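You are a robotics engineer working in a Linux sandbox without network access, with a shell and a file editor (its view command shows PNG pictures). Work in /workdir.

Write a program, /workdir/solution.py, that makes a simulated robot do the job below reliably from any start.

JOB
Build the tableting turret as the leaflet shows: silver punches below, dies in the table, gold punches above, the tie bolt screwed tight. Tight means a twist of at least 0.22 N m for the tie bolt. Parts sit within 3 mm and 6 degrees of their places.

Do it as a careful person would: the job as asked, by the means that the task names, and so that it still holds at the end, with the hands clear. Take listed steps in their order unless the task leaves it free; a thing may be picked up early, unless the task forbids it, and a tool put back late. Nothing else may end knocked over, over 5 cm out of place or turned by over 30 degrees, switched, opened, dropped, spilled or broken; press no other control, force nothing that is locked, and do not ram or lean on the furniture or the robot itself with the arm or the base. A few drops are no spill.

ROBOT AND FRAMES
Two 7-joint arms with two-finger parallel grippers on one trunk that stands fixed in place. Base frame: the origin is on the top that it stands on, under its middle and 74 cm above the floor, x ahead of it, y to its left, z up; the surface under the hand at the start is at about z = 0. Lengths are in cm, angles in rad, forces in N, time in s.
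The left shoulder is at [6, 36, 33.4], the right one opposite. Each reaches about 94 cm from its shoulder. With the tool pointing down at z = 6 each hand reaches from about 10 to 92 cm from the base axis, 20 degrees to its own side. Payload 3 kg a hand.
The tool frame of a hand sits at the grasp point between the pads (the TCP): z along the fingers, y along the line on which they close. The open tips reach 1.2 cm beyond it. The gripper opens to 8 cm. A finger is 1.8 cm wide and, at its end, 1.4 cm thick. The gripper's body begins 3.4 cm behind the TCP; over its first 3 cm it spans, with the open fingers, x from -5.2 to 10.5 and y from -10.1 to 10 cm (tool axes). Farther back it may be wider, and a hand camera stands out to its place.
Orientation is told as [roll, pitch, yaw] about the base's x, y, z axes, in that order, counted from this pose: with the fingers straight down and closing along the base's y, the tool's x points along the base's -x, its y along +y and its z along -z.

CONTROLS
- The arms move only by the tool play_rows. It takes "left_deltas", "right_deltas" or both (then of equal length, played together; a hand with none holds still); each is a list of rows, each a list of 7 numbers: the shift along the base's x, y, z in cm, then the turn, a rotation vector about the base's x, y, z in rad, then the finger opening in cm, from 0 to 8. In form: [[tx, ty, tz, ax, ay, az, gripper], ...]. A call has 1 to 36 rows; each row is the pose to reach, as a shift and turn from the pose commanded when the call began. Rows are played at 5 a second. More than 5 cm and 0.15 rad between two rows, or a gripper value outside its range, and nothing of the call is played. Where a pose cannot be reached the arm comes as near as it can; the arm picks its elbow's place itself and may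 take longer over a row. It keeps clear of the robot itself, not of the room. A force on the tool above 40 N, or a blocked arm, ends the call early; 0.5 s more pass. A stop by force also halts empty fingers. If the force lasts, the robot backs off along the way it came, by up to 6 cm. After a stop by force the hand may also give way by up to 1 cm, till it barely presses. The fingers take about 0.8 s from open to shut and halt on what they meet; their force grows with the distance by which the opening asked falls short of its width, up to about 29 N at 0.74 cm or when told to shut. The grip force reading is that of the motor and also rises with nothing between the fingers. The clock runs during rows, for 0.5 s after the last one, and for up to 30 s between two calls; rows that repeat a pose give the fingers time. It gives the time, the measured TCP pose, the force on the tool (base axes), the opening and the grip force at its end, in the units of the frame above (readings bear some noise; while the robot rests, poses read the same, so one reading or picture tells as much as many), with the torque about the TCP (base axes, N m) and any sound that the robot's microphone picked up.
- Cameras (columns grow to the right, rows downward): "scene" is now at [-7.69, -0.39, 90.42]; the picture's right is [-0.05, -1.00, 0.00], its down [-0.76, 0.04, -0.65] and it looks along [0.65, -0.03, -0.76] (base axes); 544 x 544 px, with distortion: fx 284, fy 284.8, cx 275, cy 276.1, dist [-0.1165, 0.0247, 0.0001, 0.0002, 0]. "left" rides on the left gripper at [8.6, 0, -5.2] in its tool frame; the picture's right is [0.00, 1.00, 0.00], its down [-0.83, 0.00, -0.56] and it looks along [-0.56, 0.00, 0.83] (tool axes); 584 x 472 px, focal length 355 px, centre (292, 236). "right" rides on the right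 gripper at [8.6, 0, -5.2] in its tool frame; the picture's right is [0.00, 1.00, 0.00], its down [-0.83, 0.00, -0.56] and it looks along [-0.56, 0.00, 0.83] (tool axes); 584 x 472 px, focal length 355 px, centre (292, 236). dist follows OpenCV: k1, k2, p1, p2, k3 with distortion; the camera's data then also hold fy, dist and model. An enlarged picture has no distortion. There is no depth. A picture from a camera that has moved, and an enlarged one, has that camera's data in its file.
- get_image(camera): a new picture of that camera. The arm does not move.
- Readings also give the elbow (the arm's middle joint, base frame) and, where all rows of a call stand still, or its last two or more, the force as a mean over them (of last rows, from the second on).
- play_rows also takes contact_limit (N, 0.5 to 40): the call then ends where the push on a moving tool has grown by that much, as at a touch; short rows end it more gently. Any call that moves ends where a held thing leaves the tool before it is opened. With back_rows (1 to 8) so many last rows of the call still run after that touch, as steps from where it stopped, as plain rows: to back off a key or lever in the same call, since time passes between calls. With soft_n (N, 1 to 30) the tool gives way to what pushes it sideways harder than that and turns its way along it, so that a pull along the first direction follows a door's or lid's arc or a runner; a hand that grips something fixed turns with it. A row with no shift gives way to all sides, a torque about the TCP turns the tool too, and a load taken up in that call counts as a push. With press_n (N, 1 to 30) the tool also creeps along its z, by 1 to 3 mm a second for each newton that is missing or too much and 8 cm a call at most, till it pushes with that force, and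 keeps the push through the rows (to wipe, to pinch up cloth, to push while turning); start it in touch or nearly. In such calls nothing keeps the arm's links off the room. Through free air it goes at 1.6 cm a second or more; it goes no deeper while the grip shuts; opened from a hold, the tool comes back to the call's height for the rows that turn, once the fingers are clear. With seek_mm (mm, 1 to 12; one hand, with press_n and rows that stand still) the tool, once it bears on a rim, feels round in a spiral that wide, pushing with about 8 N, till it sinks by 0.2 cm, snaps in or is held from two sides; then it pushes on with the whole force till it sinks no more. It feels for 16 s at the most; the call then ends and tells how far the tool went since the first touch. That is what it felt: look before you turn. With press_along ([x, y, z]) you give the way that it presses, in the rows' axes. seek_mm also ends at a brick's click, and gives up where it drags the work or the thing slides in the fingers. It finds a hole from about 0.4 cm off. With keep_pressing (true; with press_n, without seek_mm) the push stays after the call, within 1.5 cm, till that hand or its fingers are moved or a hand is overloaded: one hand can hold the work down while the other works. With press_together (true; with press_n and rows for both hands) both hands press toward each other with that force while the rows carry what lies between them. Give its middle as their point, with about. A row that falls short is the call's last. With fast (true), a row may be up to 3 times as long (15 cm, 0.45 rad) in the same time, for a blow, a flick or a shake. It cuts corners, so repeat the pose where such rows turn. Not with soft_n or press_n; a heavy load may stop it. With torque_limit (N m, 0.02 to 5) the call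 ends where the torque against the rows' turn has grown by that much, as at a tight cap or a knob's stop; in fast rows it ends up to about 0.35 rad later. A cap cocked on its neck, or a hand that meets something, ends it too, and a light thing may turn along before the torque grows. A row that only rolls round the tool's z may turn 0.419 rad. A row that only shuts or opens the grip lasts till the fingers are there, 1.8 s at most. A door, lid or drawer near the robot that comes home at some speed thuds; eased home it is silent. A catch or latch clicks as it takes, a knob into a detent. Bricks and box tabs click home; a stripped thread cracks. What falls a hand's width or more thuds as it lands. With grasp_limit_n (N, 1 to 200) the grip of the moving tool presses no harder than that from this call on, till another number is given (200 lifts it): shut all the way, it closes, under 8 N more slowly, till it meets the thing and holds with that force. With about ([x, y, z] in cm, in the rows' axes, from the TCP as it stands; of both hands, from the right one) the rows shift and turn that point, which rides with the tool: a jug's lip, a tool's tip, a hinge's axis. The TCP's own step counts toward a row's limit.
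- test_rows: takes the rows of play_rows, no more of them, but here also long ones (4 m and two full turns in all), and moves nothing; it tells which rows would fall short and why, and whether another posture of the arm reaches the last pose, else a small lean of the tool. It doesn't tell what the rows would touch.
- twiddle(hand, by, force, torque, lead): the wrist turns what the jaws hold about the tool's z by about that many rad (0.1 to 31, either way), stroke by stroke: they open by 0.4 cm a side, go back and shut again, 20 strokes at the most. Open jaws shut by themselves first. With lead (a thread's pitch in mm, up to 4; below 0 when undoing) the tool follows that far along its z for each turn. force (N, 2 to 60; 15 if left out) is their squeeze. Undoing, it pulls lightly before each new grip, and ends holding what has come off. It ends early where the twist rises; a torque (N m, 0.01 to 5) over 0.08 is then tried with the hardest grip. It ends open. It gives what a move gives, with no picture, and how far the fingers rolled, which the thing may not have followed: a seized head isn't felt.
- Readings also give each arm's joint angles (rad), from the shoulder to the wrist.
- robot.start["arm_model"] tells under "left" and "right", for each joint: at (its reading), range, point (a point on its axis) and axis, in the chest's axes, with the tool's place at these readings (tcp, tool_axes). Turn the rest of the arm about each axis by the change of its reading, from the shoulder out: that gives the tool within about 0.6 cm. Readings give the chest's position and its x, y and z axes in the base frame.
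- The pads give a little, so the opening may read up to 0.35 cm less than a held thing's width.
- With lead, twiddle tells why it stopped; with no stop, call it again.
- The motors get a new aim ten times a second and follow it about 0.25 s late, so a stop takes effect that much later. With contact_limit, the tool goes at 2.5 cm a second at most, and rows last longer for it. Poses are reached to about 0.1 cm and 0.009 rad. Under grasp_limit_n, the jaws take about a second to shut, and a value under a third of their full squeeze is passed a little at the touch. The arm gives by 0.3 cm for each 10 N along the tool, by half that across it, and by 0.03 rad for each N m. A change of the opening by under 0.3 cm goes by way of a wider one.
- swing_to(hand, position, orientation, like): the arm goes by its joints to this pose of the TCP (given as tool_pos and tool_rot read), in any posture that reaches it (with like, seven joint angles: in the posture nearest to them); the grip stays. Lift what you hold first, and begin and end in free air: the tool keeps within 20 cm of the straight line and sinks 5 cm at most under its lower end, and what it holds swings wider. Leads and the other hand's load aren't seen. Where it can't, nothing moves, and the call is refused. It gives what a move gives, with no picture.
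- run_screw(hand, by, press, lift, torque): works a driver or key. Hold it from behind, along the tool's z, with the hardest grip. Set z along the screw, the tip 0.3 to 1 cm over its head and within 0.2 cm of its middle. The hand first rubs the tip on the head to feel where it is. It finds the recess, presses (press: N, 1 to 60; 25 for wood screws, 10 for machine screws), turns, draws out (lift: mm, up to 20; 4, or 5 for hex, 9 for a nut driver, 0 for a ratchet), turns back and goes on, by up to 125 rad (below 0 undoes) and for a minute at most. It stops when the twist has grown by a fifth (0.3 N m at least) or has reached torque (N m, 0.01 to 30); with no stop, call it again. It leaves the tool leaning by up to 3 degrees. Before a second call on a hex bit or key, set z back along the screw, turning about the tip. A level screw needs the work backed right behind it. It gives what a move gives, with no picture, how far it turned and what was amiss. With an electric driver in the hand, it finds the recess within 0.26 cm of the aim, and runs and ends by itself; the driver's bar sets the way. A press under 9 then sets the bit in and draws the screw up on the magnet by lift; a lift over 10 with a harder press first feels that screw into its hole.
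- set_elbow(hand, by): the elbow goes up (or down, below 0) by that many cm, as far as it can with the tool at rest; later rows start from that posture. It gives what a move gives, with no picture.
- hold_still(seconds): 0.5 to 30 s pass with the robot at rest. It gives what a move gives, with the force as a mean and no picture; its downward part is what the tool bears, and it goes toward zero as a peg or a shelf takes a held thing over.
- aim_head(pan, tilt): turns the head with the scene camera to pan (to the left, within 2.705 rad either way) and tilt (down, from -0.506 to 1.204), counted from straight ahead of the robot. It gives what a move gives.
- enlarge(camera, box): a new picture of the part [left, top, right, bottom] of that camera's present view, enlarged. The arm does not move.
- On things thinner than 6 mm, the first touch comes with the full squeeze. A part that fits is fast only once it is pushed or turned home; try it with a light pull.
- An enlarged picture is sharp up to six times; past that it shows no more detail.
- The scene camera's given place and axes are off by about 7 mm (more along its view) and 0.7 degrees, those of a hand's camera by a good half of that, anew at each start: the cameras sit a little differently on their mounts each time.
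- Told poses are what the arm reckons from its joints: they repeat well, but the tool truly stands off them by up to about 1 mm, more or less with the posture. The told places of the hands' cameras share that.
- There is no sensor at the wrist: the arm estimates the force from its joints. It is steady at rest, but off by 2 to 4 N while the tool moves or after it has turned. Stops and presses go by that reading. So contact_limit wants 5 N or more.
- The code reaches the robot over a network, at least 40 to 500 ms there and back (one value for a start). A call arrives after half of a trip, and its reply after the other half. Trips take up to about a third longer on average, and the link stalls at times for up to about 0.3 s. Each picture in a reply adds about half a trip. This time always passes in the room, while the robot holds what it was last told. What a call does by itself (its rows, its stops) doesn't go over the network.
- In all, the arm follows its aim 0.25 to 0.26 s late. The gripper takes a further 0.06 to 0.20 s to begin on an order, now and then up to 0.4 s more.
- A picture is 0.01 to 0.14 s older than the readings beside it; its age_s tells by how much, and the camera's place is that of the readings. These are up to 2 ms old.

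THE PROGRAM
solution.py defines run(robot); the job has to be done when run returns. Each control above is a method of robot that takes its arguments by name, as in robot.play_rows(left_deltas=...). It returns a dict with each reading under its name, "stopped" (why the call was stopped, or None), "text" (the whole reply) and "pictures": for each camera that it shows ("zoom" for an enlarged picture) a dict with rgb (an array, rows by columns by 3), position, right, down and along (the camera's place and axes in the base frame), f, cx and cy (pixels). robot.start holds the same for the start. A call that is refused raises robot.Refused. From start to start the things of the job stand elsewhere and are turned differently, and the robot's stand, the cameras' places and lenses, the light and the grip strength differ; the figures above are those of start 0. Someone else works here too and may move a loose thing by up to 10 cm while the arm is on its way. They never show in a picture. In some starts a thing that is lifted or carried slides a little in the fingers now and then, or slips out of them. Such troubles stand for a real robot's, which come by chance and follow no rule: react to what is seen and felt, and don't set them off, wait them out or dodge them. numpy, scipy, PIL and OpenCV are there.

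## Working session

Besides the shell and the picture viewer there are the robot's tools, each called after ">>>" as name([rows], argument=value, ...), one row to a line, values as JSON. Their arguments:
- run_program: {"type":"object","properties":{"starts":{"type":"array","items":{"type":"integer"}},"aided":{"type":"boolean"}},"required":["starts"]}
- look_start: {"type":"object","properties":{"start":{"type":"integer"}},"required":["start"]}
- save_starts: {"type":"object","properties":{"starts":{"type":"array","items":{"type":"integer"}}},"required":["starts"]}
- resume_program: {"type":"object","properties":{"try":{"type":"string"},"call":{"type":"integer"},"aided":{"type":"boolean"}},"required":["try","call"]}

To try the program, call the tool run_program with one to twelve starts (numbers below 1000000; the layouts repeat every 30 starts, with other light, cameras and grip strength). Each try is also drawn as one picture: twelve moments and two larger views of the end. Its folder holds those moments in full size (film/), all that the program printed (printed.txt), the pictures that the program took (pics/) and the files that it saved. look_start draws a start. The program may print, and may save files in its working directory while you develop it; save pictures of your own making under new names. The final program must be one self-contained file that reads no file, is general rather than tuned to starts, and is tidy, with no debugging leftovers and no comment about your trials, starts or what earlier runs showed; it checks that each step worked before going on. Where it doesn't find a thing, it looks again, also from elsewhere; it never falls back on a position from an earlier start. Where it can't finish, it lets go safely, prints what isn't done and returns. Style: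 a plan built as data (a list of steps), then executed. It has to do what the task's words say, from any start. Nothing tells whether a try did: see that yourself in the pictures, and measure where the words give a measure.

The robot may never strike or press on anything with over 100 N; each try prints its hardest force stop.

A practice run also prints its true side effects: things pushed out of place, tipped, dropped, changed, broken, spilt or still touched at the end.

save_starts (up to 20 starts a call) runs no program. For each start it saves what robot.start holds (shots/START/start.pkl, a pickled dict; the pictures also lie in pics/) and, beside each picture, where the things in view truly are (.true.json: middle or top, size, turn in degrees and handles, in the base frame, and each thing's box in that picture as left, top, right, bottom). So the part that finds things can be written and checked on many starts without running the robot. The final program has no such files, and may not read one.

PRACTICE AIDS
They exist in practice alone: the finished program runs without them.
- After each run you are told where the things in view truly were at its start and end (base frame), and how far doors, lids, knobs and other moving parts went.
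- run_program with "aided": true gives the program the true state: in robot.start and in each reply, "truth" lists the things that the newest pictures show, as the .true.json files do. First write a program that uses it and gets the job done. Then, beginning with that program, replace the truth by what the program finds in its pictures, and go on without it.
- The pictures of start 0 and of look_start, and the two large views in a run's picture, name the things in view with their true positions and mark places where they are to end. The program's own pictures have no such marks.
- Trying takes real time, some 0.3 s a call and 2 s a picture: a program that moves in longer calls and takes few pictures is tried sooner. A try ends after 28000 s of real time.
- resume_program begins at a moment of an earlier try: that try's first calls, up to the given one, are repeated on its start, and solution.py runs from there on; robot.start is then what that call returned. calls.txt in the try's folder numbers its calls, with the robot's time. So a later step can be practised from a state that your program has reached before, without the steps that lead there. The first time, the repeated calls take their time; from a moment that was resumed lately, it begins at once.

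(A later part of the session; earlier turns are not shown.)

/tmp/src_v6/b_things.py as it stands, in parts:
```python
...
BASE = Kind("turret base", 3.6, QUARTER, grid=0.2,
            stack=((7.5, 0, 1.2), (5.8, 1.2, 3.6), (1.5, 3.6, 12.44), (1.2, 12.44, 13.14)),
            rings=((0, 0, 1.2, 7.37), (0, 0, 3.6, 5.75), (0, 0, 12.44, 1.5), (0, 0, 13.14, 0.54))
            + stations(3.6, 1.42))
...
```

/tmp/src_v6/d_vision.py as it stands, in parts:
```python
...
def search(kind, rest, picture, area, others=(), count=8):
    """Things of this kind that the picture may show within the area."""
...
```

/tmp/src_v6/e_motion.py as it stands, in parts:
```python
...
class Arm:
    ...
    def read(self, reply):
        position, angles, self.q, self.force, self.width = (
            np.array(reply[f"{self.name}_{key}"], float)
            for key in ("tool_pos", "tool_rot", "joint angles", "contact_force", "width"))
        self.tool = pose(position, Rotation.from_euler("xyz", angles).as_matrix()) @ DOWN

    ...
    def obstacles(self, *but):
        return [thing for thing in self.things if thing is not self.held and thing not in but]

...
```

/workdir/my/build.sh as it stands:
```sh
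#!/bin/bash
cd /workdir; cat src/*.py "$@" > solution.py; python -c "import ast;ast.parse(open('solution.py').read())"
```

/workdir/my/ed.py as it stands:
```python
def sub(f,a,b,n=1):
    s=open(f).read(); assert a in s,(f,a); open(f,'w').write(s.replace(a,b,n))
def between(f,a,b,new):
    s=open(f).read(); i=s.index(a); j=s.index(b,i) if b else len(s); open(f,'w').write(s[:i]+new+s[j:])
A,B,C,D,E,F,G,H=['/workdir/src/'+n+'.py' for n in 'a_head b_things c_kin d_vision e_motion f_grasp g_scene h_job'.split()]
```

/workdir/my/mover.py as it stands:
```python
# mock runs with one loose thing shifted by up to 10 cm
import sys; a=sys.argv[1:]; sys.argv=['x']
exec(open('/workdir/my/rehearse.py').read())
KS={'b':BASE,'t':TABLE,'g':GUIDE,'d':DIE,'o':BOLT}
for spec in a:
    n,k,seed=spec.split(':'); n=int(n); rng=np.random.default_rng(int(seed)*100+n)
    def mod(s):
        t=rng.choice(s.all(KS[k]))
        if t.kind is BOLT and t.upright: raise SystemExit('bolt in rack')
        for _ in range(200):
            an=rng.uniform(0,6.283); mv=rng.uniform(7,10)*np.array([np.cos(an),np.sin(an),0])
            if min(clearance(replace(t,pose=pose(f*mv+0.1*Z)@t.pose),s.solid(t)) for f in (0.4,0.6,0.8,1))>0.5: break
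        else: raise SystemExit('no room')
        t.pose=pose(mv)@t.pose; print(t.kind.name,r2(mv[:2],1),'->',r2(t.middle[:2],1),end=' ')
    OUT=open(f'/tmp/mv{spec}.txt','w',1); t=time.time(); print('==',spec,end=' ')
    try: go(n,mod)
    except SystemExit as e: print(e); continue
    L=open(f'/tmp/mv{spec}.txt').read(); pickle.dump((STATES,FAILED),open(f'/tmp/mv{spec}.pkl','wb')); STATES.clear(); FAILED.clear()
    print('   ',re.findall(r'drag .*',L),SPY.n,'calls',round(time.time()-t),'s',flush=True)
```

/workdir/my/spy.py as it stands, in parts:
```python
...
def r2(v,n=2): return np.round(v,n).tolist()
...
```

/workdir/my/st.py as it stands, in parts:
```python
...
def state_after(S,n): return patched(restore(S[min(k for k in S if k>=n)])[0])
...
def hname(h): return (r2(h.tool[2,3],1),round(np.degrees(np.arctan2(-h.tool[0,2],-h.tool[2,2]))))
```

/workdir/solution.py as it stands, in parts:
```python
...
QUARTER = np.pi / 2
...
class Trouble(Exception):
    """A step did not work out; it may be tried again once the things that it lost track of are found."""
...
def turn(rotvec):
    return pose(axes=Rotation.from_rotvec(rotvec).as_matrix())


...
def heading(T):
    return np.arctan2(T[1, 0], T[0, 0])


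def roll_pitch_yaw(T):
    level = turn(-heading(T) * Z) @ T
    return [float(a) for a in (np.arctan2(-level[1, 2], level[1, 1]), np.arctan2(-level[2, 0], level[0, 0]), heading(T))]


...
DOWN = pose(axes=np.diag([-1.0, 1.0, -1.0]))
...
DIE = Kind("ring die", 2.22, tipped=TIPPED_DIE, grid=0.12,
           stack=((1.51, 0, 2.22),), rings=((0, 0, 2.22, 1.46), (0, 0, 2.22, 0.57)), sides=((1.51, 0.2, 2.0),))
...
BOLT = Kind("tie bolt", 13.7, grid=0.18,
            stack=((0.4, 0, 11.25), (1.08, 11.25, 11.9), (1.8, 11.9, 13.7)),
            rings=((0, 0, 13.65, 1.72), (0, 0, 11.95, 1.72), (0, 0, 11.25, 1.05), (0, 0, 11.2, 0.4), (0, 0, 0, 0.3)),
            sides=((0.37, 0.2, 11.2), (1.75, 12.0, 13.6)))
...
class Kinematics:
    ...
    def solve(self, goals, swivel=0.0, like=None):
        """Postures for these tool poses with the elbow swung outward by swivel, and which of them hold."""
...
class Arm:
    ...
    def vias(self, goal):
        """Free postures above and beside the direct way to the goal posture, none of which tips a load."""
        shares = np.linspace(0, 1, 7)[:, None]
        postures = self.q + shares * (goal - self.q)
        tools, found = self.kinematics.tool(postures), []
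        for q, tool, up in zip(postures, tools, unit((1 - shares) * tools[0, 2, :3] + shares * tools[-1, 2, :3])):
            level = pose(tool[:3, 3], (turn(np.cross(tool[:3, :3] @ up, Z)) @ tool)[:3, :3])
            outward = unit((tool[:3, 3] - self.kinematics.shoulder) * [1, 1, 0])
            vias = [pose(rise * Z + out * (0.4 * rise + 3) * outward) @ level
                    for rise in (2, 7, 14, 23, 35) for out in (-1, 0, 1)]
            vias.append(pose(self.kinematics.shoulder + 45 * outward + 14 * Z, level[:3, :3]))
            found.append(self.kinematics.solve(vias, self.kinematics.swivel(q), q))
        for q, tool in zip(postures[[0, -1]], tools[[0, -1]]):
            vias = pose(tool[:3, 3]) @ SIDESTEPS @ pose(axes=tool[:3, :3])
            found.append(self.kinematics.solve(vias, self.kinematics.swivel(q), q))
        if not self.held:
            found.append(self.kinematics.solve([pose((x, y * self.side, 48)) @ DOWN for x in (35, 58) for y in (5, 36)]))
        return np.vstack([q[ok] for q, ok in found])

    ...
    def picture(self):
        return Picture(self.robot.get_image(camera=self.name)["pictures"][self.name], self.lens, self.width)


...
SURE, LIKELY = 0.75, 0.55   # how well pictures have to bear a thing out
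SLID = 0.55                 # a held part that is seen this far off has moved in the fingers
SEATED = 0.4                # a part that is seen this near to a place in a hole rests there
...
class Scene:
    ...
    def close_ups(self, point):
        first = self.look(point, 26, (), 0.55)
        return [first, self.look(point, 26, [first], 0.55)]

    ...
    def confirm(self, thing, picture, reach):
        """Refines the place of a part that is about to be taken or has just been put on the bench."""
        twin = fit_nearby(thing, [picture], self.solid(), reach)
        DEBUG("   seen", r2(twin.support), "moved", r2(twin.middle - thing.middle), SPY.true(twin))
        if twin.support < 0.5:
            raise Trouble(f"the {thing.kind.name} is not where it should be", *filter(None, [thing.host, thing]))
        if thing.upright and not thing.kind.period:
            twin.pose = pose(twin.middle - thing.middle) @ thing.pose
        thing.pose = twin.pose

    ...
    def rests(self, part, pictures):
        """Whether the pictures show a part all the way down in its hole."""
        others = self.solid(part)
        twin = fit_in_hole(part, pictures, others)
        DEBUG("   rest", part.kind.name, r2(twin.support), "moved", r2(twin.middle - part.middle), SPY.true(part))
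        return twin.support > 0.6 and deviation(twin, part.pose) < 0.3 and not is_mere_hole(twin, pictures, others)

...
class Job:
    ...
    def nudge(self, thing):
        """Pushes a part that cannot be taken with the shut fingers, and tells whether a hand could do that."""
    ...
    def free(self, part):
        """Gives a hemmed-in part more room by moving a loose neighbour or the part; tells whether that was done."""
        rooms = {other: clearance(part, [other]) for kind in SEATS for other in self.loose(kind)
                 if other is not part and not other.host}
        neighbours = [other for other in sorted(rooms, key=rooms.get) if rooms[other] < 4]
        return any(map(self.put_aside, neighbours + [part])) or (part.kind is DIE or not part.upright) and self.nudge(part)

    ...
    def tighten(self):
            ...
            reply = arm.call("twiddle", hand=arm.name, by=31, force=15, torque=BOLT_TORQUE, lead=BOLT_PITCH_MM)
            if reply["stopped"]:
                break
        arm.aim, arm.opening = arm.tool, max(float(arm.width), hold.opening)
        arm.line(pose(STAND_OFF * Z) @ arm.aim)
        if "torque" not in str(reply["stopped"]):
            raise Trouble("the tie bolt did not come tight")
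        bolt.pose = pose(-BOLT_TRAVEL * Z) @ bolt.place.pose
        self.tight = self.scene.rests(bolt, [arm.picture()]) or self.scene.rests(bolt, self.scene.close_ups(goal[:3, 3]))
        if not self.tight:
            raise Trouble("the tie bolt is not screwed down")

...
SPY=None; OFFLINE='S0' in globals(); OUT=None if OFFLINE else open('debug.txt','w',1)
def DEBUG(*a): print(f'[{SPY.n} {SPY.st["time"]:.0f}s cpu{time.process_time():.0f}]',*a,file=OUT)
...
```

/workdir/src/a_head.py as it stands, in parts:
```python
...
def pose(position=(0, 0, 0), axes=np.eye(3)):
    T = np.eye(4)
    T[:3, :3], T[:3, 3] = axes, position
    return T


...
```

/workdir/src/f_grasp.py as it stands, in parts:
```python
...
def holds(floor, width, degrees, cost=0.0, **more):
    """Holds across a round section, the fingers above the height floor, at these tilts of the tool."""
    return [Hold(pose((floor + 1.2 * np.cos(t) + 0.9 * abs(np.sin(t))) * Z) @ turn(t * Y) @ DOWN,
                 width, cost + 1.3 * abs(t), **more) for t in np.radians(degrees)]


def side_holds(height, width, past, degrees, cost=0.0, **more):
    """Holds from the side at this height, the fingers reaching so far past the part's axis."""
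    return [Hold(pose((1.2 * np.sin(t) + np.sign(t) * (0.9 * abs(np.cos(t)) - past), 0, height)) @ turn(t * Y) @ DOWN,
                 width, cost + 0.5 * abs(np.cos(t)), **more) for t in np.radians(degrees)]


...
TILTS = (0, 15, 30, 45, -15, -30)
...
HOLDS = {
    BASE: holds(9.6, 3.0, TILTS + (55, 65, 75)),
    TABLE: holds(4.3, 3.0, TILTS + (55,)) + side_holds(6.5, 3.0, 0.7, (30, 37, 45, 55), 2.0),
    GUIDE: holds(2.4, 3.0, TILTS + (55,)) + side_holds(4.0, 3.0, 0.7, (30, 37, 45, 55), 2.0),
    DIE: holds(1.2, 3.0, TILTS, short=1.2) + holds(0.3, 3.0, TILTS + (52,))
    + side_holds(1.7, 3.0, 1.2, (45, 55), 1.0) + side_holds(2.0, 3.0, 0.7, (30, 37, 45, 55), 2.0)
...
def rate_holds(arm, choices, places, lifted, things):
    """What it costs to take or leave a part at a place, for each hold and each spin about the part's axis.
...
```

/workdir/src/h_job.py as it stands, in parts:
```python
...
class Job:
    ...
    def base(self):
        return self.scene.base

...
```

```bash
cd /workdir; export OMP_NUM_THREADS=1 OPENBLAS_NUM_THREADS=1; grep -v "^#" /tmp/mv20:b:2.txt | cut -c1-160 | head -40; cat > /tmp/t1.py <<'E'
exec(open('/workdir/my/st.py').read())
S,_=pickle.load(open('/tmp/mv20:b:2.pkl','rb'))
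j=state_after(S,1)
print([(t.kind.name,r2(t.middle,1)) for t in j.things if not t.host])
ch=HOLDS[BASE]+side_holds(11.5,3.0,0.7,(45,60,75,90))+side_holds(8,3.0,0.7,(45,60,75,90))
mv=np.array([-15,-2.5,0])
for arm in j.arms[1:]:
  for obs in (arm.obstacles(j.base),[]):
    for s in np.linspace(0,.25,3):
        stop=pose(s*mv)@j.base.pose
        c,p=rate_holds(arm,ch,[stop]*len(ch),stop,obs)
        print(s,[(hname(h),np.flatnonzero(np.isfinite(r)).tolist()) for h,r in zip(ch,c) if np.isfinite(r).any()])
E
python /tmp/t1.py
```

```text
[0 0s cpu59] STEP free the hands 
[0 0s cpu59] STEP find the parts 
[0 0s cpu59] STEP bring the turret base within reach 
[0 0s cpu65] site [-17.5, -3.0, 0.0] 26.76 [] 0
[0 0s cpu66] take die table [73.9, -17.6, 3.8] right cost 1.2 w 3.0 tilt 0
[6 10s cpu66]    shut 3.0 err [0.0, 0.0, 0.0] F [0.0, 0.0, 0.0]
[7 12s cpu66]    put [48.0, -44.0, 0.0] cost 0.56
[12 20s cpu67]    lowered; left -0.4 err [0.0, 0.0] F [0.0, 0.0, 0.0]
[15 24s cpu78] site [-18.5, 0.0, 0.0] 27.87 [] 0
[15 24s cpu89] site [-16.5, -6.0, 0.0] 28.79 [] 0
[15 24s cpu99] site [-19.5, -5.5, 0.0] 29.26 [] 0
[15 24s cpu112] site [-20.0, 3.0, 0.0] 29.43 ['ring die'] 0
[15 24s cpu116] site [-20.0, 9.0, 0.0] 31.11 ['ring die'] 1
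[15 24s cpu121] site [-18.5, -8.5, 0.0] 31.42 [] 0
[15 24s cpu130] site [-21.5, 6.0, 0.0] 31.63 ['ring die'] 0
[15 24s cpu136] site [-15.5, -9.0, 0.0] 31.7 [] 0
[15 24s cpu148] site [-17.5, 11.0, 0.0] 32.65 ['ring die'] 2
[15 24s cpu152] site [-23.0, 9.0, 0.0] 33.7 ['ring die'] 0
[15 24s cpu157] site [-21.0, -10.5, 0.0] 33.79 [] 0
[15 24s cpu167] site [-22.0, 12.0, 0.0] 34.06 ['ring die'] 1
[15 24s cpu172] site [-17.5, -11.5, 0.0] 34.62 ['ring die'] 0
[15 24s cpu177] site [-15.0, -13.5, 0.0] 37.06 ['ring die'] 0
[15 24s cpu183] site [-20.0, -13.5, 0.0] 37.11 ['ring die'] 0
[15 24s cpu184] take ring die [74.8, 3.8, 1.1] right cost 1.21 w 3.0 tilt 15
[21 34s cpu184]    shut 3.0 err [0.0, 0.0, 0.0] F [0.0, 0.0, 0.0]
[22 36s cpu184]    put [74.0, -22.0, 0.0] cost 0.34
[26 42s cpu185]    lowered; left -0.4 err [0.0, 0.0] F [0.0, 0.0, 0.0]
[29 46s cpu210] take ring die [74.0, -22.0, 1.1] right cost 0.57 w 3.0 tilt 0
[34 54s cpu210]    shut 3.0 err [0.0, 0.0, 0.0] F [0.0, 0.0, 0.0]
[35 56s cpu210]    put [72.0, 2.0, 0.0] cost 0.36
[39 62s cpu210]    lowered; left -0.4 err [0.0, 0.0] F [0.0, 0.0, 0.0]
[42 66s cpu218] take ring die [87.0, -21.3, 1.1] right cost 1.03 w 3.0 tilt 15
[47 74s cpu219]    shut 3.0 err [0.0, 0.0, 0.0] F [0.0, 0.0, 0.0]
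[48 76s cpu219]    put [80.0, -46.0, 0.0] cost 0.34
[52 82s cpu219]    lowered; left -0.4 err [0.0, 0.0] F [0.0, 0.0, 0.0]
[55 86s cpu235] take ring die [72.0, 2.0, 1.1] right cost 0.59 w 3.0 tilt 0
[60 94s cpu235]    shut 3.0 err [0.0, 0.0, 0.0] F [0.0, 0.0, 0.0]
[61 96s cpu235]    put [76.0, -16.0, 0.0] cost 0.26
[65 102s cpu235]    lowered; left -0.4 err [0.0, 0.0] F [0.0, 0.0, 0.0]
[68 106s cpu260]  
[('head pole', [0.0, 0.0, 2.5]), ('arm pedestal', [6.0, 36.0, 19.5]), ('arm pedestal', [6.0, -36.0, 19.5]), ('turret base', [92.3, -6.0, 6.6]), ('die table', [48.0, -44.0, 3.8]), ('punch guide', [75.2, 18.9, 2.2]), ('ring die', [80.0, -46.0, 1.1]), ('ring die', [76.0, -16.0, 1.1]), ('ring die', [65.7, -50.4, 1.1]), ('ring die', [71.2, -37.7, 1.5]), ('lower punch block', [59.6, -17.6, 1.5]), ('upper punch block', [57.1, 11.0, 2.7]), ('leaflet', [49.0, -3.0, 0.0]), ('what the leaflet hides', [49.0, -3.0, 0.0]), ('tie bolt', [56.1, 33.7, 1.2])]
0.0 [((11.5, 45), [7, 8, 9]), ((11.5, 60), [9, 10]), ((11.5, 75), [6, 10])]
0.125 [((11.1, 45), [6, 7, 8, 9]), ((11.0, 55), [6, 7, 9, 10]), ((10.9, 65), [6, 7, 9, 10]), ((10.8, 75), [6, 9, 10]), ((11.5, 45), [5, 6, 7, 8, 9, 10]), ((11.5, 60), [6, 7, 9, 10]), ((11.5, 75), [6, 7, 9, 10]), ((11.5, 90), [9, 10]), ((8.0, 45), [8, 9]), ((8.0, 60), [9, 10]), ((8.0, 75), [9, 10]), ((8.0, 90), [9, 10])]
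0.25 [((11.1, 30), [6, 7, 8, 9]), ((11.1, 45), [5, 6, 7, 8, 9, 10, 11]), ((11.1, -30), [18, 19, 20, 21, 22]), ((11.0, 55), [5, 6, 7, 8, 9, 10, 11]), ((10.9, 65), [6, 7, 8, 9, 10, 11]), ((10.8, 75), [6, 9, 10, 11]), ((11.5, 45), [5, 6, 7, 8, 9, 10, 11]), ((11.5, 60), [6, 7, 8, 9, 10, 11]), ((11.5, 75), [6, 9, 10, 11]), ((11.5, 90), [10, 11]), ((8.0, 45), [7, 9, 10, 11]), ((8.0, 60), [7, 9, 10, 11]), ((8.0, 75), [9, 10, 11]), ((8.0, 90), [10])]
0.0 [((11.0, 55), [6, 7]), ((10.8, 75), [6]), ((11.5, 45), [6, 7, 8, 9]), ((11.5, 60), [6, 7, 8, 9, 10]), ((11.5, 75), [6, 9, 10]), ((11.5, 90), [6, 9]), ((8.0, 45), [8])]
0.125 [((11.1, 45), [6, 7, 8, 9, 10]), ((11.0, 55), [5, 6, 7, 8, 9, 10]), ((10.9, 65), [5, 6, 7, 8, 9, 10]), ((10.8, 75), [5, 6, 7, 9, 10]), ((11.5, 45), [5, 6, 7, 8, 9, 10]), ((11.5, 60), [5, 6, 7, 8, 9, 10]), ((11.5, 75), [5, 6, 7, 9, 10]), ((11.5, 90), [5, 6, 9, 10]), ((8.0, 45), [6, 7, 8, 9, 10]), ((8.0, 60), [5, 6, 7, 8, 9, 10]), ((8.0, 75), [5, 6, 7, 9, 10]), ((8.0, 90), [6, 9, 10])]
0.25 [((11.1, 30), [6, 7, 8, 9]), ((11.1, 45), [5, 6, 7, 8, 9, 10, 11]), ((11.1, -30), [18, 19, 20, 21, 22]), ((11.0, 55), [5, 6, 7, 8, 9, 10, 11]), ((10.9, 65), [4, 5, 6, 7, 8, 9, 10, 11]), ((10.8, 75), [5, 6, 7, 9, 10, 11]), ((11.5, 45), [5, 6, 7, 8, 9, 10, 11]), ((11.5, 60), [4, 5, 6, 7, 8, 9, 10, 11]), ((11.5, 75), [4, 5, 6, 7, 9, 10, 11]), ((11.5, 90), [5, 6, 9, 10, 11]), ((8.0, 45), [5, 6, 7, 8, 9, 10, 11]), ((8.0, 60), [5, 6, 7, 8, 9, 10, 11]), ((8.0, 75), [5, 6, 7, 9, 10, 11]), ((8.0, 90), [5, 6, 9, 10])]
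```

```bash
cd /workdir; cat > /tmp/e.py <<'E'
exec(open('/workdir/my/ed.py').read())
sub(F,'BASE: holds(9.6, 3.0, TILTS + (55, 65, 75)),','BASE: holds(9.6, 3.0, TILTS + (55,)) + side_holds(11.3, 3.0, 0.7, (45, 60, 75), 2.0),')
E
python /tmp/e.py; export OMP_NUM_THREADS=1 OPENBLAS_NUM_THREADS=1; timeout 570 python my/mover.py 20:b:2 9:b:2 22:b:2 11:b:2 14:b:2 17:b:2 > /tmp/rb.txt 2>&1; cat /tmp/ra.txt /tmp/rb.txt | cut -c1-200
```

```text
== 3:b:1 turret base [-2.9, 7.1] -> [83.0, 6.1] The turret is built.
    ['drag [-8.5, -10.5]'] 285 calls 55 s
== 20:b:1 turret base [4.3, -5.7] -> [90.8, -6.9] The turret is built.
    ['drag [-16.0, -2.0]'] 282 calls 54 s
== 29:b:1 turret base [7.8, -5.8] -> [88.6, -7.1] The turret is built.
    ['drag [-13.0, -3.0]'] 284 calls 69 s
== 9:b:1 turret base [-9.2, -2.6] -> [73.3, -4.1] The turret is built.
    [] 255 calls 50 s
== 22:b:1 turret base [3.4, -6.7] -> [86.1, -9.5] The turret is built.
    ['drag [-12.5, 4.0]'] 283 calls 57 s
== 11:b:1 turret base [4.3, 6.2] -> [86.2, 11.2] The turret is built.
    ['drag [-13.5, -10.5]'] 289 calls 80 s
== 14:b:1 turret base [-6.9, -5.6] -> [12.1, -6.6] The turret is built.
    [] 308 calls 122 s
== 17:b:1 turret base [-6.4, -4.9] -> [9.8, -13.8] The turret is built.
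    ['drag [2.5, 6.0]'] 296 calls 186 s
== 1:b:1 turret base [5.5, -5.9] -> [31.0, -2.9] The turret is built.
    [] 264 calls 76 s
== 10:b:1 turret base [8.3, 3.8] -> [33.1, -3.6] The turret is built.
    ['drag nudge [43.54, -33.97, 0.0] [0.87, -0.5, 0.0] 6.5 0.17'] 286 calls 98 s
== 3:b:3 turret base [1.8, 8.0] -> [87.7, 7.0] The turret is built.
    ['drag [-13.0, -11.5]'] 286 calls 60 s
== 20:b:3 turret base [3.6, -8.4] -> [90.1, -9.6] The turret is built.
    ['drag [-15.0, 0.0]'] 279 calls 56 s
== 13:b:1 turret base [6.7, 3.2] -> [32.7, 0.3] The turret is built.
    [] 266 calls 78 s
== 19:b:1 turret base [-6.5, -2.7] -> [19.4, 2.1] The turret is built.
    [] 277 calls 101 s
== 20:b:2 turret base [5.8, -4.8] -> [92.3, -6.0] The turret is built.
    ['drag [-12.2, -2.1]', 'drag [-5.2, -0.9]'] 292 calls 60 s
== 9:b:2 turret base [-1.9, 8.5] -> [80.6, 7.0] The turret is built.
    ['drag [-8.5, -4.5]'] 272 calls 77 s
== 22:b:2 turret base [5.7, -4.4] -> [88.4, -7.2] The turret is built.
    ['drag [-15.0, 1.5]'] 283 calls 51 s
== 11:b:2 turret base [-7.7, 2.7] -> [74.2, 7.7] The turret is built.
    ['drag [-1.0, -3.0]'] 291 calls 89 s
== 14:b:2 turret base [6.8, 4.6] -> [25.8, 3.6] The turret is built.
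    [] 277 calls 97 s
```

```bash
cd /workdir; cat > /tmp/t2.py <<'E'
import glob,re,collections
D=collections.defaultdict(list)
for f in sorted(glob.glob('/workdir/runs/0[23]*/debug.txt')):
    if f<'/workdir/runs/024': continue
    k=None
    for l in open(f):
        m=re.search(r'\] take (\w+ \w+) \[(.*?)\]',l)
        if m: k=m[1]+('_low' if float(m[2].split(',')[2])<2 and 'die' not in m[1] else ''); first=True
        m=re.search(r'   seen (\S+) moved .*?\(\'off\', \[(.*?)\]',l)
        if m and k:
            off=max(abs(float(x)) for x in m[2].split(','))
            D[k,off>0.6].append((float(m[1]),f[14:-10]))
for k in sorted(D):
    v=sorted(D[k]); print(k,len(v),v[-4:] if k[1] else [x[0] for x in v[:14]], v[len(v)//2][0])
E
python /tmp/t2.py; sed -n 1,400p src/d_vision.py
```

```text
('die table', False) 78 [0.93, 0.94, 0.95, 0.95, 0.95, 0.96, 0.96, 0.96, 0.96, 0.96, 0.96, 0.96, 0.96, 0.97] 0.98
('die table', True) 2 [(0.13, '031_start53'), (0.15, '031_start52')] 0.15
('lower punch', False) 231 [0.8, 0.81, 0.81, 0.84, 0.84, 0.85, 0.85, 0.86, 0.86, 0.87, 0.87, 0.87, 0.87, 0.87] 0.94
('lower punch', True) 2 [(0.18, '027_start35'), (0.32, '025_start38')] 0.32
('lower punch_low', False) 7 [0.64, 0.72, 0.78, 0.89, 0.92, 0.93, 0.94] 0.89
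('punch guide', False) 48 [0.92, 0.93, 0.93, 0.93, 0.93, 0.94, 0.94, 0.94, 0.94, 0.94, 0.94, 0.95, 0.95, 0.95] 0.96
('ring die', False) 360 [0.78, 0.84, 0.85, 0.85, 0.86, 0.86, 0.87, 0.87, 0.87, 0.87, 0.87, 0.87, 0.87, 0.87] 0.98
('ring die', True) 9 [(0.34, '029_start48'), (0.4, '028_start37'), (0.42, '029_start48'), (0.47, '029_start48')] 0.34
('tie bolt', False) 2 [0.9, 0.92] 0.92
('tie bolt_low', False) 76 [0.46, 0.54, 0.56, 0.6, 0.62, 0.62, 0.62, 0.64, 0.64, 0.65, 0.66, 0.66, 0.66, 0.67] 0.76
('tie bolt_low', True) 1 [(0.38, '030_start64')] 0.38
('turret base', False) 78 [0.91, 0.92, 0.93, 0.93, 0.93, 0.93, 0.93, 0.94, 0.94, 0.94, 0.94, 0.94, 0.94, 0.94] 0.96
('turret base', True) 3 [(0.05, '035_start89'), (0.07, '030_start65'), (0.15, '031_start62')] 0.07
('upper punch', False) 174 [0.86, 0.87, 0.87, 0.87, 0.87, 0.88, 0.88, 0.88, 0.88, 0.89, 0.89, 0.89, 0.89, 0.89] 0.94
# ---------------------------------------------------------------- seeing

# How far a fit may move a thing: x, y, z and the turns about them.
ON_TABLE = np.array([3, 3, 1e-4, 1e-5, 1e-5, 0.3])
IN_HOLE = np.array([0.02, 0.02, 1, 1e-5, 1e-5, 0.02])
AT_HOME = np.array([0.02, 0.02, 0.02, 1e-5, 1e-5, 0.02])
IN_HAND = np.array([0.01, 0.1, 0.5, 0.004, 0.08, 0.05])
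FREE = np.array([1, 1, 1, 0.15, 0.15, 0.15])
LEANS = np.array([turn(angle * np.array([np.cos(a), np.sin(a), 0]))
                  for angle in np.arange(0, 0.33, 0.015) for a in around(int(1 + 360 * angle))])
TUMBLES = [turn(a * Z) @ turn(tilt * Y) for tilt in np.linspace(0, QUARTER, 9) for a in around(int(1 + 32 * np.sin(tilt)))]
MOUNT_ERROR = np.array([0.4, 0.4, 0.4, 0.007, 0.007, 0.007, 0.005])     # shift, turn, focal length
EDGE_STRENGTH = 5.0         # grey levels a pixel, summed over the colours, from which an edge counts


class Lens:
    """A hand camera: its place on the tool as told, and how it truly differs from that."""

    def __init__(self, told, tool):
        self.told_mount = inv(tool) @ camera_pose(told)
        self.f, self.centre = told["f"], np.array([told["cx"], told["cy"]])
        self.size = np.array(told["rgb"].shape[1::-1])
        self.error = np.zeros(7)

    @property
    def offset(self):
        return pose(self.error[:3]) @ turn(self.error[3:6])

    @property
    def mount(self):
        return self.told_mount @ self.offset


def camera_pose(told):
    axes = np.array([told["right"], told["down"], told["along"]]).T
    return pose(told["position"], Rotation.from_matrix(axes).as_matrix())


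class Picture:
    """A hand camera's picture, with its gradients and the part of it that the fingers leave free."""

    def __init__(self, told, lens, opening):
        self.lens, self.told_pose = lens, camera_pose(told)
        self.told_f, self.centre = told["f"], np.array([told["cx"], told["cy"]]) - 0.5
        self.rgb = cv2.GaussianBlur(np.asarray(told["rgb"], np.float32), (0, 0), 0.7)
        self.gx, self.gy = gradients(self.rgb)
        self.free = np.zeros(self.rgb.shape[:2], np.uint8)
        self.free[3:-3, 3:-3] = 1
        tool = self.told_pose @ inv(lens.told_mount)
        pad = [(x, y, z) for x in (-1.05, 1.05) for y in (-0.12, 1.55) for z in (-1.15, 1.35)]
        shank = [(x, y + out, z) for x in (-1.25, 1.25) for y in (0.7, 1.7) for out, z in ((0, -1), (1.3, -3.4))]
        for side in (-1, 1):
            for piece in (pad, shank):
                corners = self.project(apply(tool, (np.array(piece) + opening / 2 * Y) * [1, side, 1]))
                cv2.fillConvexPoly(self.free, cv2.convexHull(corners.astype(np.int32)), 0)

    @property
    def pose(self):
        return self.told_pose @ self.lens.offset

    @property
    def eye(self):
        return self.pose[:3, 3]

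    @property
    def f(self):
        return self.told_f * (1 + self.lens.error[6])

    @property
    def matrix(self):
        return np.array([[self.f, 0, self.centre[0]], [0, self.f, self.centre[1]], [0, 0, 1]]) @ inv(self.pose)[:3]

    def rays(self, pixels):
        return np.c_[(pixels - self.centre) / self.f, np.ones(len(pixels))]

    def project(self, points):
        matrix = self.matrix
        image = points @ matrix[:, :3].T + matrix[:, 3]
        return np.where(image[..., 2:] > 0.5, image[..., :2] / np.maximum(image[..., 2:], 0.5), -1e4)

    def sample(self, image, points):
        pixels = self.project(points).astype(np.float32)
        values = cv2.remap(image, pixels.reshape(len(points), -1, 2), None, cv2.INTER_LINEAR)
        return values.reshape(points.shape[:-1] + image.shape[2:])

    def edge_strength(self, points, ways):
        """How strongly the picture shows edges that run these ways at these points."""
        along = unit(self.project(points + 0.01 * ways) - self.project(points))
        gx, gy = self.sample(self.gx, points), self.sample(self.gy, points)
        across = gx * along[..., 1:] - gy * along[..., :1]
        return np.sqrt((3 * across ** 2 - 2 * (gx ** 2 + gy ** 2)).sum(-1).clip(0))

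    def hue(self, points):
        """The colour that most of these points show."""
        red, green, blue = self.sample(self.rgb, points).T + 8
        if np.mean(blue > 1.55 * red) > 0.55:
            return "blue"
        return "gold" if np.mean((red > 1.45 * blue) & (green > 1.25 * blue)) > 0.3 else "grey"

    def from_above(self, z, corner, cells, grid):
        """Edge directions, as doubled angles, on a grid that lies level at height z."""
        to_world = np.array([[grid, 0, corner[0]], [0, grid, corner[1]], [0, 0, z], [0, 0, 1]])
        warp = self.matrix @ to_world
        flags = cv2.INTER_LINEAR | cv2.WARP_INVERSE_MAP
        blur = 0.45 * grid * self.told_f / max(self.eye[2] - z, 5)
        flat = cv2.warpPerspective(cv2.GaussianBlur(self.rgb, (0, 0), blur), warp, cells, flags=flags)
        seen = cv2.erode(cv2.warpPerspective(self.free, warp, cells, flags=flags), np.ones((3, 3), np.uint8))
        seen &= warp[2, 0] * np.arange(cells[0]) + warp[2, 1] * np.arange(cells[1])[:, None] + warp[2, 2] > 0
        gx, gy = gradients(flat)
        doubled = ((gx + 1j * gy) ** 2).sum(-1)
        return (seen * doubled / ((gx ** 2 + gy ** 2).sum(-1) + (2 * EDGE_STRENGTH) ** 2)).astype(np.complex64)


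def gradients(rgb):
    return cv2.Scharr(rgb, -1, 1, 0) / 32, cv2.Scharr(rgb, -1, 0, 1) / 32


def visible_edges(picture, thing, others):
    """The thing's edge points that the picture should show, their directions, and their share of all."""
    eye = picture.eye
    points, ways = thing.edges(eye)
    facing = ~thing.hides(points, eye, -0.15)
    keep = facing & (picture.sample(picture.free, points) > 0)
    for other in others:
        if other is not thing and keep.any():
            keep &= ~other.hides(points + 0.4 * unit(eye - points), eye, 0.05)
    return points[keep], ways[keep], keep.sum() / max(facing.sum(), 1)


def agreement(strength):
    return strength ** 3 / (strength ** 3 + EDGE_STRENGTH ** 3)


def support(picture, thing, others=()):
    """How well the picture bears out the thing's edges, and what share of them it can show."""
    points, ways, share = visible_edges(picture, thing, others)
    if len(points) < 8:
        return 0.0, 0.0
    across = unit(np.cross(points - picture.eye, ways))
    near = points[:, None] + np.linspace(-0.06, 0.06, 5)[:, None] * across[:, None]
    return float(agreement(picture.edge_strength(near, ways[:, None]).max(1)).mean()), share


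def is_mere_hole(thing, pictures, others):
    """Whether what has the rim of a die lacks its bore and the even face round that."""
    if thing.kind is not DIE or lean(thing.pose) > 1:
        return False
    evidence = 0
    for picture in pictures:
        bore, share = support(picture, Thing(DIE_BORE, thing.pose), others)
        face = visible_edges(picture, Thing(DIE_FACE, thing.pose), others)[0]
        if len(face) and unit(picture.eye - thing.middle) @ thing.pose[:3, 2] > 0.5:
            slopes = norm(np.c_[picture.sample(picture.gx, face), picture.sample(picture.gy, face)], axis=1)
            evidence += share * (bore - agreement(slopes / 2).mean() - 0.33)
    return evidence < 0.03


def scan(thing, poses, pictures, others=()):
    """Moves the thing to that one of these poses which the pictures bear out best."""
    moves, scores = poses @ inv(thing.pose), np.zeros(len(poses))
    for picture in pictures:
        points, ways, share = visible_edges(picture, thing, others)
        if share:
            turned = ways @ moves[:, :3, :3].transpose(0, 2, 1)
            scores += agreement(picture.edge_strength(apply(moves, points), turned)).sum(1)
    if scores.any():
        thing.pose = poses[scores.argmax()]


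@dataclass
class Sighting:
    """Edge points of a thing, in its own frame, with the pixels at which a picture shows them."""
    picture: Picture
    thing: Thing
    points: np.ndarray
    ways: np.ndarray
    pixels: np.ndarray
    weights: np.ndarray


def sight(picture, thing, others, reach):
    """Looks across each visible edge of the thing for the edge in the picture. A list of one sighting, or none."""
    points, ways, _ = visible_edges(picture, thing, others)
    if len(points) < 8:
        return []
    pixel = norm(points - picture.eye, axis=1).mean() / picture.told_f
    reach = max(reach, 1.5 * pixel)
    steps = np.linspace(-reach, reach, int(np.clip(4 * reach / pixel, 9, 80)))
    across = unit(np.cross(points - picture.eye, ways))
    strength = picture.edge_strength(points[:, None] + steps[:, None] * across[:, None], ways[:, None])
    strength = ndimage.gaussian_filter1d(strength, 0.8, axis=1)
    before, here, after = strength[:, :-2], strength[:, 1:-1], strength[:, 2:]
    merit = np.sqrt(here) * (here > before) * (here >= after) * np.exp(-(steps[1:-1] / reach) ** 2)
    best = np.arange(len(points)), merit.argmax(1)
    between = (after[best] - before[best]) / (4 * here[best] - 2 * before[best] - 2 * after[best] + 1e-6)
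    offsets = steps[1:-1][best[1]] + between.clip(-1, 1) * (steps[1] - steps[0])
    weights = (merit[best] > 0) * here[best] ** 2 / (here[best] ** 2 + 2 * EDGE_STRENGTH ** 2)
    return [Sighting(picture, thing, apply(inv(thing.pose), points), ways @ thing.pose[:3, :3],
                     picture.project(points + offsets[:, None] * across), weights)]


def adjust(sightings, width, freedom, lenses=()):
    """Moves the sighted things, and corrects the given lenses, so that the edges meet their pixels."""
    things = list(dict.fromkeys(s.thing for s in sightings))
    first = 6 * len(things)
    spread = np.concatenate([freedom] * len(things) + [MOUNT_ERROR] * len(lenses))
    gone = np.concatenate([np.zeros(first)] + [lens.error for lens in lenses])
    rows, offsets = [], []
    for s in sightings:
        points, camera = apply(s.thing.pose, s.points), s.picture.pose
        across = unit(np.cross(points - s.picture.eye, s.ways @ s.thing.pose[:3, :3].T))
        seen, way = apply(inv(camera), points), across @ camera[:3, :3]
        offsets.append((way * s.picture.rays(s.pixels)).sum(1) * seen[:, 2])
        row, k = np.zeros((len(points), len(gone))), 6 * things.index(s.thing)
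        row[:, k:k + 6] = np.c_[across, np.cross(points - s.thing.middle, across)]
        if s.picture.lens in lenses:
            k = first + 7 * lenses.index(s.picture.lens)
            row[:, k:k + 7] = np.c_[-way, np.cross(way, seen), (way * seen)[:, :2].sum(1)]
        rows.append(row)
    rows, offsets, weights = np.vstack(rows), np.concatenate(offsets), np.concatenate([s.weights for s in sightings])
    step = np.zeros(len(gone))
    for scale in (1.0, 0.6, 0.4, 0.4):
        trust = weights / (1 + ((offsets - rows @ step) / (scale * width)) ** 2) / 0.15 ** 2
        step = np.linalg.solve((rows.T * trust) @ rows + np.diag(spread ** -2),
                               rows.T @ (trust * offsets) - gone / spread ** 2)
    for thing, move in zip(things, step[:first].reshape(-1, 6)):
        thing.pose = pose(thing.middle + move[:3]) @ turn(move[3:]) @ pose(-thing.middle) @ thing.pose
    for lens, change in zip(lenses, step[first:].reshape(-1, 7)):
        lens.error = lens.error + change


def fit(thing, pictures, others=(), reach=0.5, freedom=ON_TABLE):
    """Moves the thing onto its edges in the pictures, and notes and returns how well they bear it out."""
    for width in np.geomspace(reach, 0.1, 5):
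        sightings = [s for picture in pictures for s in sight(picture, thing, others, width)]
        if sightings:
            adjust(sightings, width, freedom)
    scores, shares = np.array([support(picture, thing, others) for picture in pictures]).T
    enough = 0.12 if thing.host else 0.5        # less needs to show of a part where one is expected
    thing.support = scores @ shares / max(shares.sum(), 1e-6) * min(1, shares.max() / enough)
    return thing.support


def fit_nearby(thing, pictures, others, reach):
    """A twin of the thing, fitted to the pictures within this reach of it."""
    twin, others = replace(thing), [other for other in others if other is not thing]
    step = reach / np.ceil(reach / 0.15)
    moves = shifts(X, -reach, reach, step)[:, None] @ shifts(Y, -reach, reach, step)
    scan(twin, moves.reshape(-1, 4, 4) @ twin.pose, pictures, others)
    fit(twin, pictures, others, 0.25)
    return twin


def fit_lengthwise(rod, pictures, others, freedom=ON_TABLE):
    """Settles what the sides of a rod leave open: where along them it lies, and which way round."""
    side = unit(np.cross(rod.pose[:3, 2], Z + 1e-3 * X))
    half_turns = [Z, side] if freedom[3] > 0.01 else [Z]
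    twins = [replace(rod, pose=pose(rod.middle) @ turn(np.pi * axis) @ pose(-rod.middle) @ rod.pose)
             for axis in [0 * Z] + half_turns]
    for twin in twins:
        scan(twin, twin.pose @ shifts(Z, -4, 4, 0.1), pictures, others)
        fit(twin, pictures, others, 0.25, freedom)
    best = max(twins, key=lambda twin: twin.support)
    rod.pose, rod.support = best.pose, best.support


def fit_freely(thing, pictures, others):
    """A twin of the thing that may lean, or lie higher up on the lines of sight of the first picture."""
    twin, eye = replace(thing, place=None), pictures[0].eye
    if thing.kind in RODS and thing.upright:
        scan(twin, np.r_[thing.pose @ LEANS, thing.pose @ pose(13 * Z) @ LEANS @ pose(-13 * Z)], pictures, others)
    else:
        ends = apply(thing.pose, [0 * Z, thing.kind.height * Z])
        rays, poses = (eye - ends) / (eye - ends)[:, 2:], []
        for slope in np.arange(-3, 3.1, 0.15) if thing.kind in RODS else [0]:
            first, last = ends + rays * (abs(slope) + np.array([[slope], [-slope]]))
            sloped = pose((first + last) / 2) @ turn(np.cross(thing.pose[:3, 2], unit(last - first)))
            poses += list(shifts(rays.mean(0), -0.6, 9, 0.2) @ sloped @ pose(-thing.middle) @ thing.pose)
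        scan(twin, np.array(poses), pictures, others)
    fit(twin, pictures, others, 0.5, FREE)
    if thing.kind in RODS and not thing.upright:
        fit_lengthwise(twin, pictures, others, FREE)
    return twin


def fit_in_hole(thing, pictures, others):
    """A twin of the thing, all the way down in its hole unless the pictures clearly show it higher up."""
    home, raised = replace(thing), replace(thing)
    scan(raised, shifts(Z, 0, thing.place.depth + 0.5, 0.05) @ thing.pose, pictures, others)
    gain = fit(raised, pictures, others, 0.2, IN_HOLE) - fit(home, pictures, others, 0.2, AT_HOME)
    return raised if gain > 0.08 else home


def fit_in_hand(thing, tool, pictures, others):
    """A twin of a held thing, fitted as it can slide and swing midway between the fingers."""
    across, up = tool[:3, 1], thing.pose[:3, 2]
    pinch = thing.pose[:3, 3] + up * min((tool - thing.pose)[:3, 3] @ up, thing.kind.height - 0.5)
    ahead = unit(np.cross(across, up))
    frame, views = pose(pinch, np.transpose([ahead, np.cross(up, ahead), up])), list(map(copy, pictures))
    for view in views:
        view.told_pose = inv(frame) @ view.told_pose
    held, *others = (replace(other, pose=inv(frame) @ other.pose) for other in [thing, *others])
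    twins = [replace(held, pose=turn(angle * Y) @ pose(-slide * Z) @ held.pose)
             for slide in (0, 0.4, 0.8) for angle in (0, -0.05, 0.05, -0.11, 0.11, -0.2, 0.2)]
    freedom = IN_HAND + (len(views) > 1) * 0.2 * np.eye(6)[0]
    best = max(twins, key=lambda twin: fit(twin, views, others, 0.3, freedom) - 0.08 * deviation(twin, held.pose))
    return replace(best, pose=frame @ pose((held.pose - best.pose)[1, 3] * Y) @ best.pose)


def correlate(spectrum, cells, marks):
    """How well edges that run as marked in these cells match a view from above, for each shift of them."""
    kernel, cells = np.zeros_like(spectrum), np.round(cells)
    np.add.at(kernel, (cells.imag.astype(int) % kernel.shape[0], cells.real.astype(int) % kernel.shape[1]), marks)
    return fft.ifft2(spectrum * fft.fft2(kernel).conj()).real


def tumbled(kind, point, pictures, others, count):
    """Small parts, turned any way, that all these pictures may show near a point."""
    models = [Thing(kind, pose(point) @ tumble @ pose(-kind.height / 2 * Z)) for tumble in TUMBLES]
    spots = point + np.mgrid[-4:4:0.2, -4:4:0.2, -2:3:0.2].reshape(3, -1).T
    scores, corner = np.zeros((len(models), len(spots)), np.float32), point - 64 * kind.grid
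    for picture in pictures:
        def cells(points):
            rays = points - picture.eye
            return (picture.eye + rays * (point - picture.eye)[2] / rays[..., 2:] - corner) @ [1, 1j, 0] / kind.grid

        spectrum = fft.fft2(picture.from_above(point[2], corner, (128, 128), kind.grid))
        rows, columns = (np.round(part).astype(int).clip(0, 127) for part in (cells(spots).imag, cells(spots).real))
        for model, score in zip(models, scores):
            points, ways = model.edges(picture.eye)
            facing = ~model.hides(points, picture.eye, -0.15)
            marks = -facing.astype(float) * np.exp(2j * np.angle(cells(points + 0.01 * ways) - cells(points)))
            score += correlate(spectrum, cells(points) - cells(point), marks / facing.sum())[rows, columns]
    parts = [Thing(kind, pose(spots[k] - point) @ models[scores[:, k].argmax()].pose)
             for k in cheapest(spots, -scores.max(0), 0.5, count)]
    for part in parts:
        fit(part, pictures, others, 0.3, FREE)
    return parts


def candidates(kind, rest, picture, area, count):
    """Poses at which the main edges of a thing that rests so match the picture best."""
    model = Thing(kind, rest)
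    points, ways = model.edges(1e3 * Z + 1e-3 * X)
    keep = ~model.hides(points, 1e3 * Z, -0.15) & (np.abs(ways[:, 2]) < 0.8)
    if model.upright:
        keep &= np.abs(points[:, 2] - rest[2, 3] - kind.face) < 0.1
    z, period = points[keep, 2].mean(), kind.period if model.upright else 2 * np.pi
    spots, marks = points[keep] @ [1, 1j, 0], -(unit(ways[keep, :2]) @ [1, 1j]) ** 2 / keep.sum()
    if kind is LEAFLET:         # its foot is a line that ends, unlike a seam in the bench
        spots, marks = np.r_[spots, spots / 3 + 22 * np.sign(spots.real)], np.r_[marks, -marks / 2]
    corner, cells = area[0], tuple(cv2.getOptimalDFTSize(int(n)) for n in (area[1] - area[0]) / kind.grid)
    spectrum = fft.fft2(picture.from_above(z, corner, cells, kind.grid))
    best, angles = np.zeros(spectrum.shape, np.float32), np.zeros(spectrum.shape, np.float32)
    for angle in np.arange(0, period + 1e-3, 2.2 * kind.grid / np.abs(spots).max()):
        score = correlate(spectrum, spots * np.exp(1j * angle) / kind.grid, marks * np.exp(2j * angle))
        angles[score > best] = angle
        best = np.maximum(best, score)
    peaks = np.argwhere((best == ndimage.maximum_filter(best, 11)) & (best > 0.12))
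    peaks = sorted(peaks, key=lambda peak: -best[tuple(peak)])[:count]
    return [pose((*(corner + peak[::-1] * kind.grid), 0)) @ turn(angles[tuple(peak)] * Z) @ rest for peak in peaks]


def skin(picture, thing, others):
    """Points on the thing that tell its colour."""
    points = visible_edges(picture, thing, others)[0]
    local = apply(inv(thing.pose), points)
    return apply(thing.pose, np.r_[local * [0.85, 0.85, 1], local * [0.45, 0.45, 1]])


def search(kind, rest, picture, area, others=(), count=8):
    """Things of this kind that the picture may show within the area."""
    found = []
    poses = candidates(kind, rest, picture, area, count)
    if kind in (LEAFLET, UPPER_RACK):
        poses += [T @ turn(np.pi * Z) for T in poses]
    for T in poses:
        thing = Thing(kind, T)
        if fit(thing, [picture], others, 3 * kind.grid * (2 if kind is LEAFLET else 1)) > 0.3:
            if kind in RODS and not thing.upright:
                fit_lengthwise(thing, [picture], others)
            if thing.support > 0.3 and picture.hue(skin(picture, thing, others)) in kind.hue:
                found.append(thing)
    return found
```

```bash
cd /workdir; cat > /tmp/e.py <<'E'
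exec(open('/workdir/my/ed.py').read())
sub(G,'        if twin.support < 0.5:\n            raise Trouble(f"the {thing.kind.name} is not where','        if twin.support < (FAINT if thing.kind is BOLT else 0.5):\n            raise Trouble(f"the {thing.kind.name} is not where')
sub(G,'SLID = 0.55 ','FAINT = 0.42                # and the tie bolt, whose dark knob hardly stands out from a dark bench\nSLID = 0.55 ')
E
python /tmp/e.py; cat my/build.sh; cat > my/final.sh <<'E'
#!/bin/bash
cd /workdir; cat src/*.py | grep -vE '^\s*DEBUG(_STEP)?\(' | python -c "
import sys,re
s=re.sub(r'\n{4,}','\n\n\n',sys.stdin.read()).rstrip()+'\n'
open('solution.py','w').write(s)"
python -c "import ast;ast.parse(open('/workdir/solution.py').read())"; grep -nE "DEBUG|SPY|r2\(|traceback|keep\(" solution.py; python -m pyflakes solution.py 2>/dev/null; awk 'length>120{print FILENAME": "FNR": "length}' solution.py; wc solution.py
E
chmod +x my/final.sh; my/final.sh; python - <<'E'
import ast,re,collections
s=open('/workdir/solution.py').read(); t=ast.parse(s)
names=collections.Counter(re.findall(r'[A-Za-z_]\w*',s))
for n in ast.walk(t):
    if isinstance(n,(ast.FunctionDef,ast.ClassDef)) and names[n.name]<2: print('unused',n.name)
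    if isinstance(n,ast.Name) and isinstance(n.ctx,ast.Store) and names[n.id]<2: print('unused var',n.id)
for f in ast.walk(t):
    if isinstance(f,ast.FunctionDef):
        st={n.id for n in ast.walk(f) if isinstance(n,ast.Name) and isinstance(n.ctx,ast.Store)}|{a.arg for a in f.args.args}
        ld={n.id for n in ast.walk(f) if isinstance(n,ast.Name) and isinstance(n.ctx,ast.Load)}
        if st-ld-{'_','self'}: print(f.name,st-ld-{'_','self'})
E
```

```text
#!/bin/bash
cd /workdir; cat src/*.py "$@" > solution.py; python -c "import ast;ast.parse(open('solution.py').read())"
solution.py: 66: 121
solution.py: 447: 123
solution.py: 1004: 121
solution.py: 2013: 123
solution.py: 2059: 121
  2128  13756 109816 solution.py
unused __post_init__
tumbled {'score'}
```

```bash
cd /workdir; for n in 66 447 1004 2013 2059; do sed -n ${n}p solution.py; done; cat > /tmp/e.py <<'E'
exec(open('/workdir/my/ed.py').read())
sub(A,'''    return [float(a) for a in (np.arctan2(-level[1, 2], level[1, 1]), np.arctan2(-level[2, 0], level[0, 0]), heading(T))]''','''    roll, pitch = np.arctan2(-level[1, 2], level[1, 1]), np.arctan2(-level[2, 0], level[0, 0])
    return [float(roll), float(pitch), float(heading(T))]''')
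sub(H,'''        return any(map(self.put_aside, neighbours + [part])) or (part.kind is DIE or not part.upright) and self.nudge(part)''','''        pushable = part.kind is DIE or not part.upright
        return any(map(self.put_aside, neighbours + [part])) or (pushable and self.nudge(part))''')
sub(H,'''        self.tight = self.scene.rests(bolt, [arm.picture()]) or self.scene.rests(bolt, self.scene.close_ups(goal[:3, 3]))''','''        self.tight = (self.scene.rests(bolt, [arm.picture()])
                      or self.scene.rests(bolt, self.scene.close_ups(goal[:3, 3])))''')
sub(D,'''TUMBLES = [turn(a * Z) @ turn(tilt * Y) for tilt in np.linspace(0, QUARTER, 9) for a''','''TUMBLES = [turn(a * Z) @ turn(tilt * Y)
           for tilt in np.linspace(0, QUARTER, 9) for a''')
sub(E,'''            found.append(self.kinematics.solve([pose((x, y * self.side, 48)) @ DOWN for x in (35, 58) for y in (5, 36)]))''','''            aloft = [pose((x, y * self.side, 48)) @ DOWN for x in (35, 58) for y in (5, 36)]
            found.append(self.kinematics.solve(aloft))''')
E
python /tmp/e.py; my/final.sh
```

```text
    return [float(a) for a in (np.arctan2(-level[1, 2], level[1, 1]), np.arctan2(-level[2, 0], level[0, 0]), heading(T))]
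TUMBLES = [turn(a * Z) @ turn(tilt * Y) for tilt in np.linspace(0, QUARTER, 9) for a in around(int(1 + 32 * np.sin(tilt)))]
            found.append(self.kinematics.solve([pose((x, y * self.side, 48)) @ DOWN for x in (35, 58) for y in (5, 36)]))
        return any(map(self.put_aside, neighbours + [part])) or (part.kind is DIE or not part.upright) and self.nudge(part)
        self.tight = self.scene.rests(bolt, [arm.picture()]) or self.scene.rests(bolt, self.scene.close_ups(goal[:3, 3]))
  2133  13763 109936 solution.py
```

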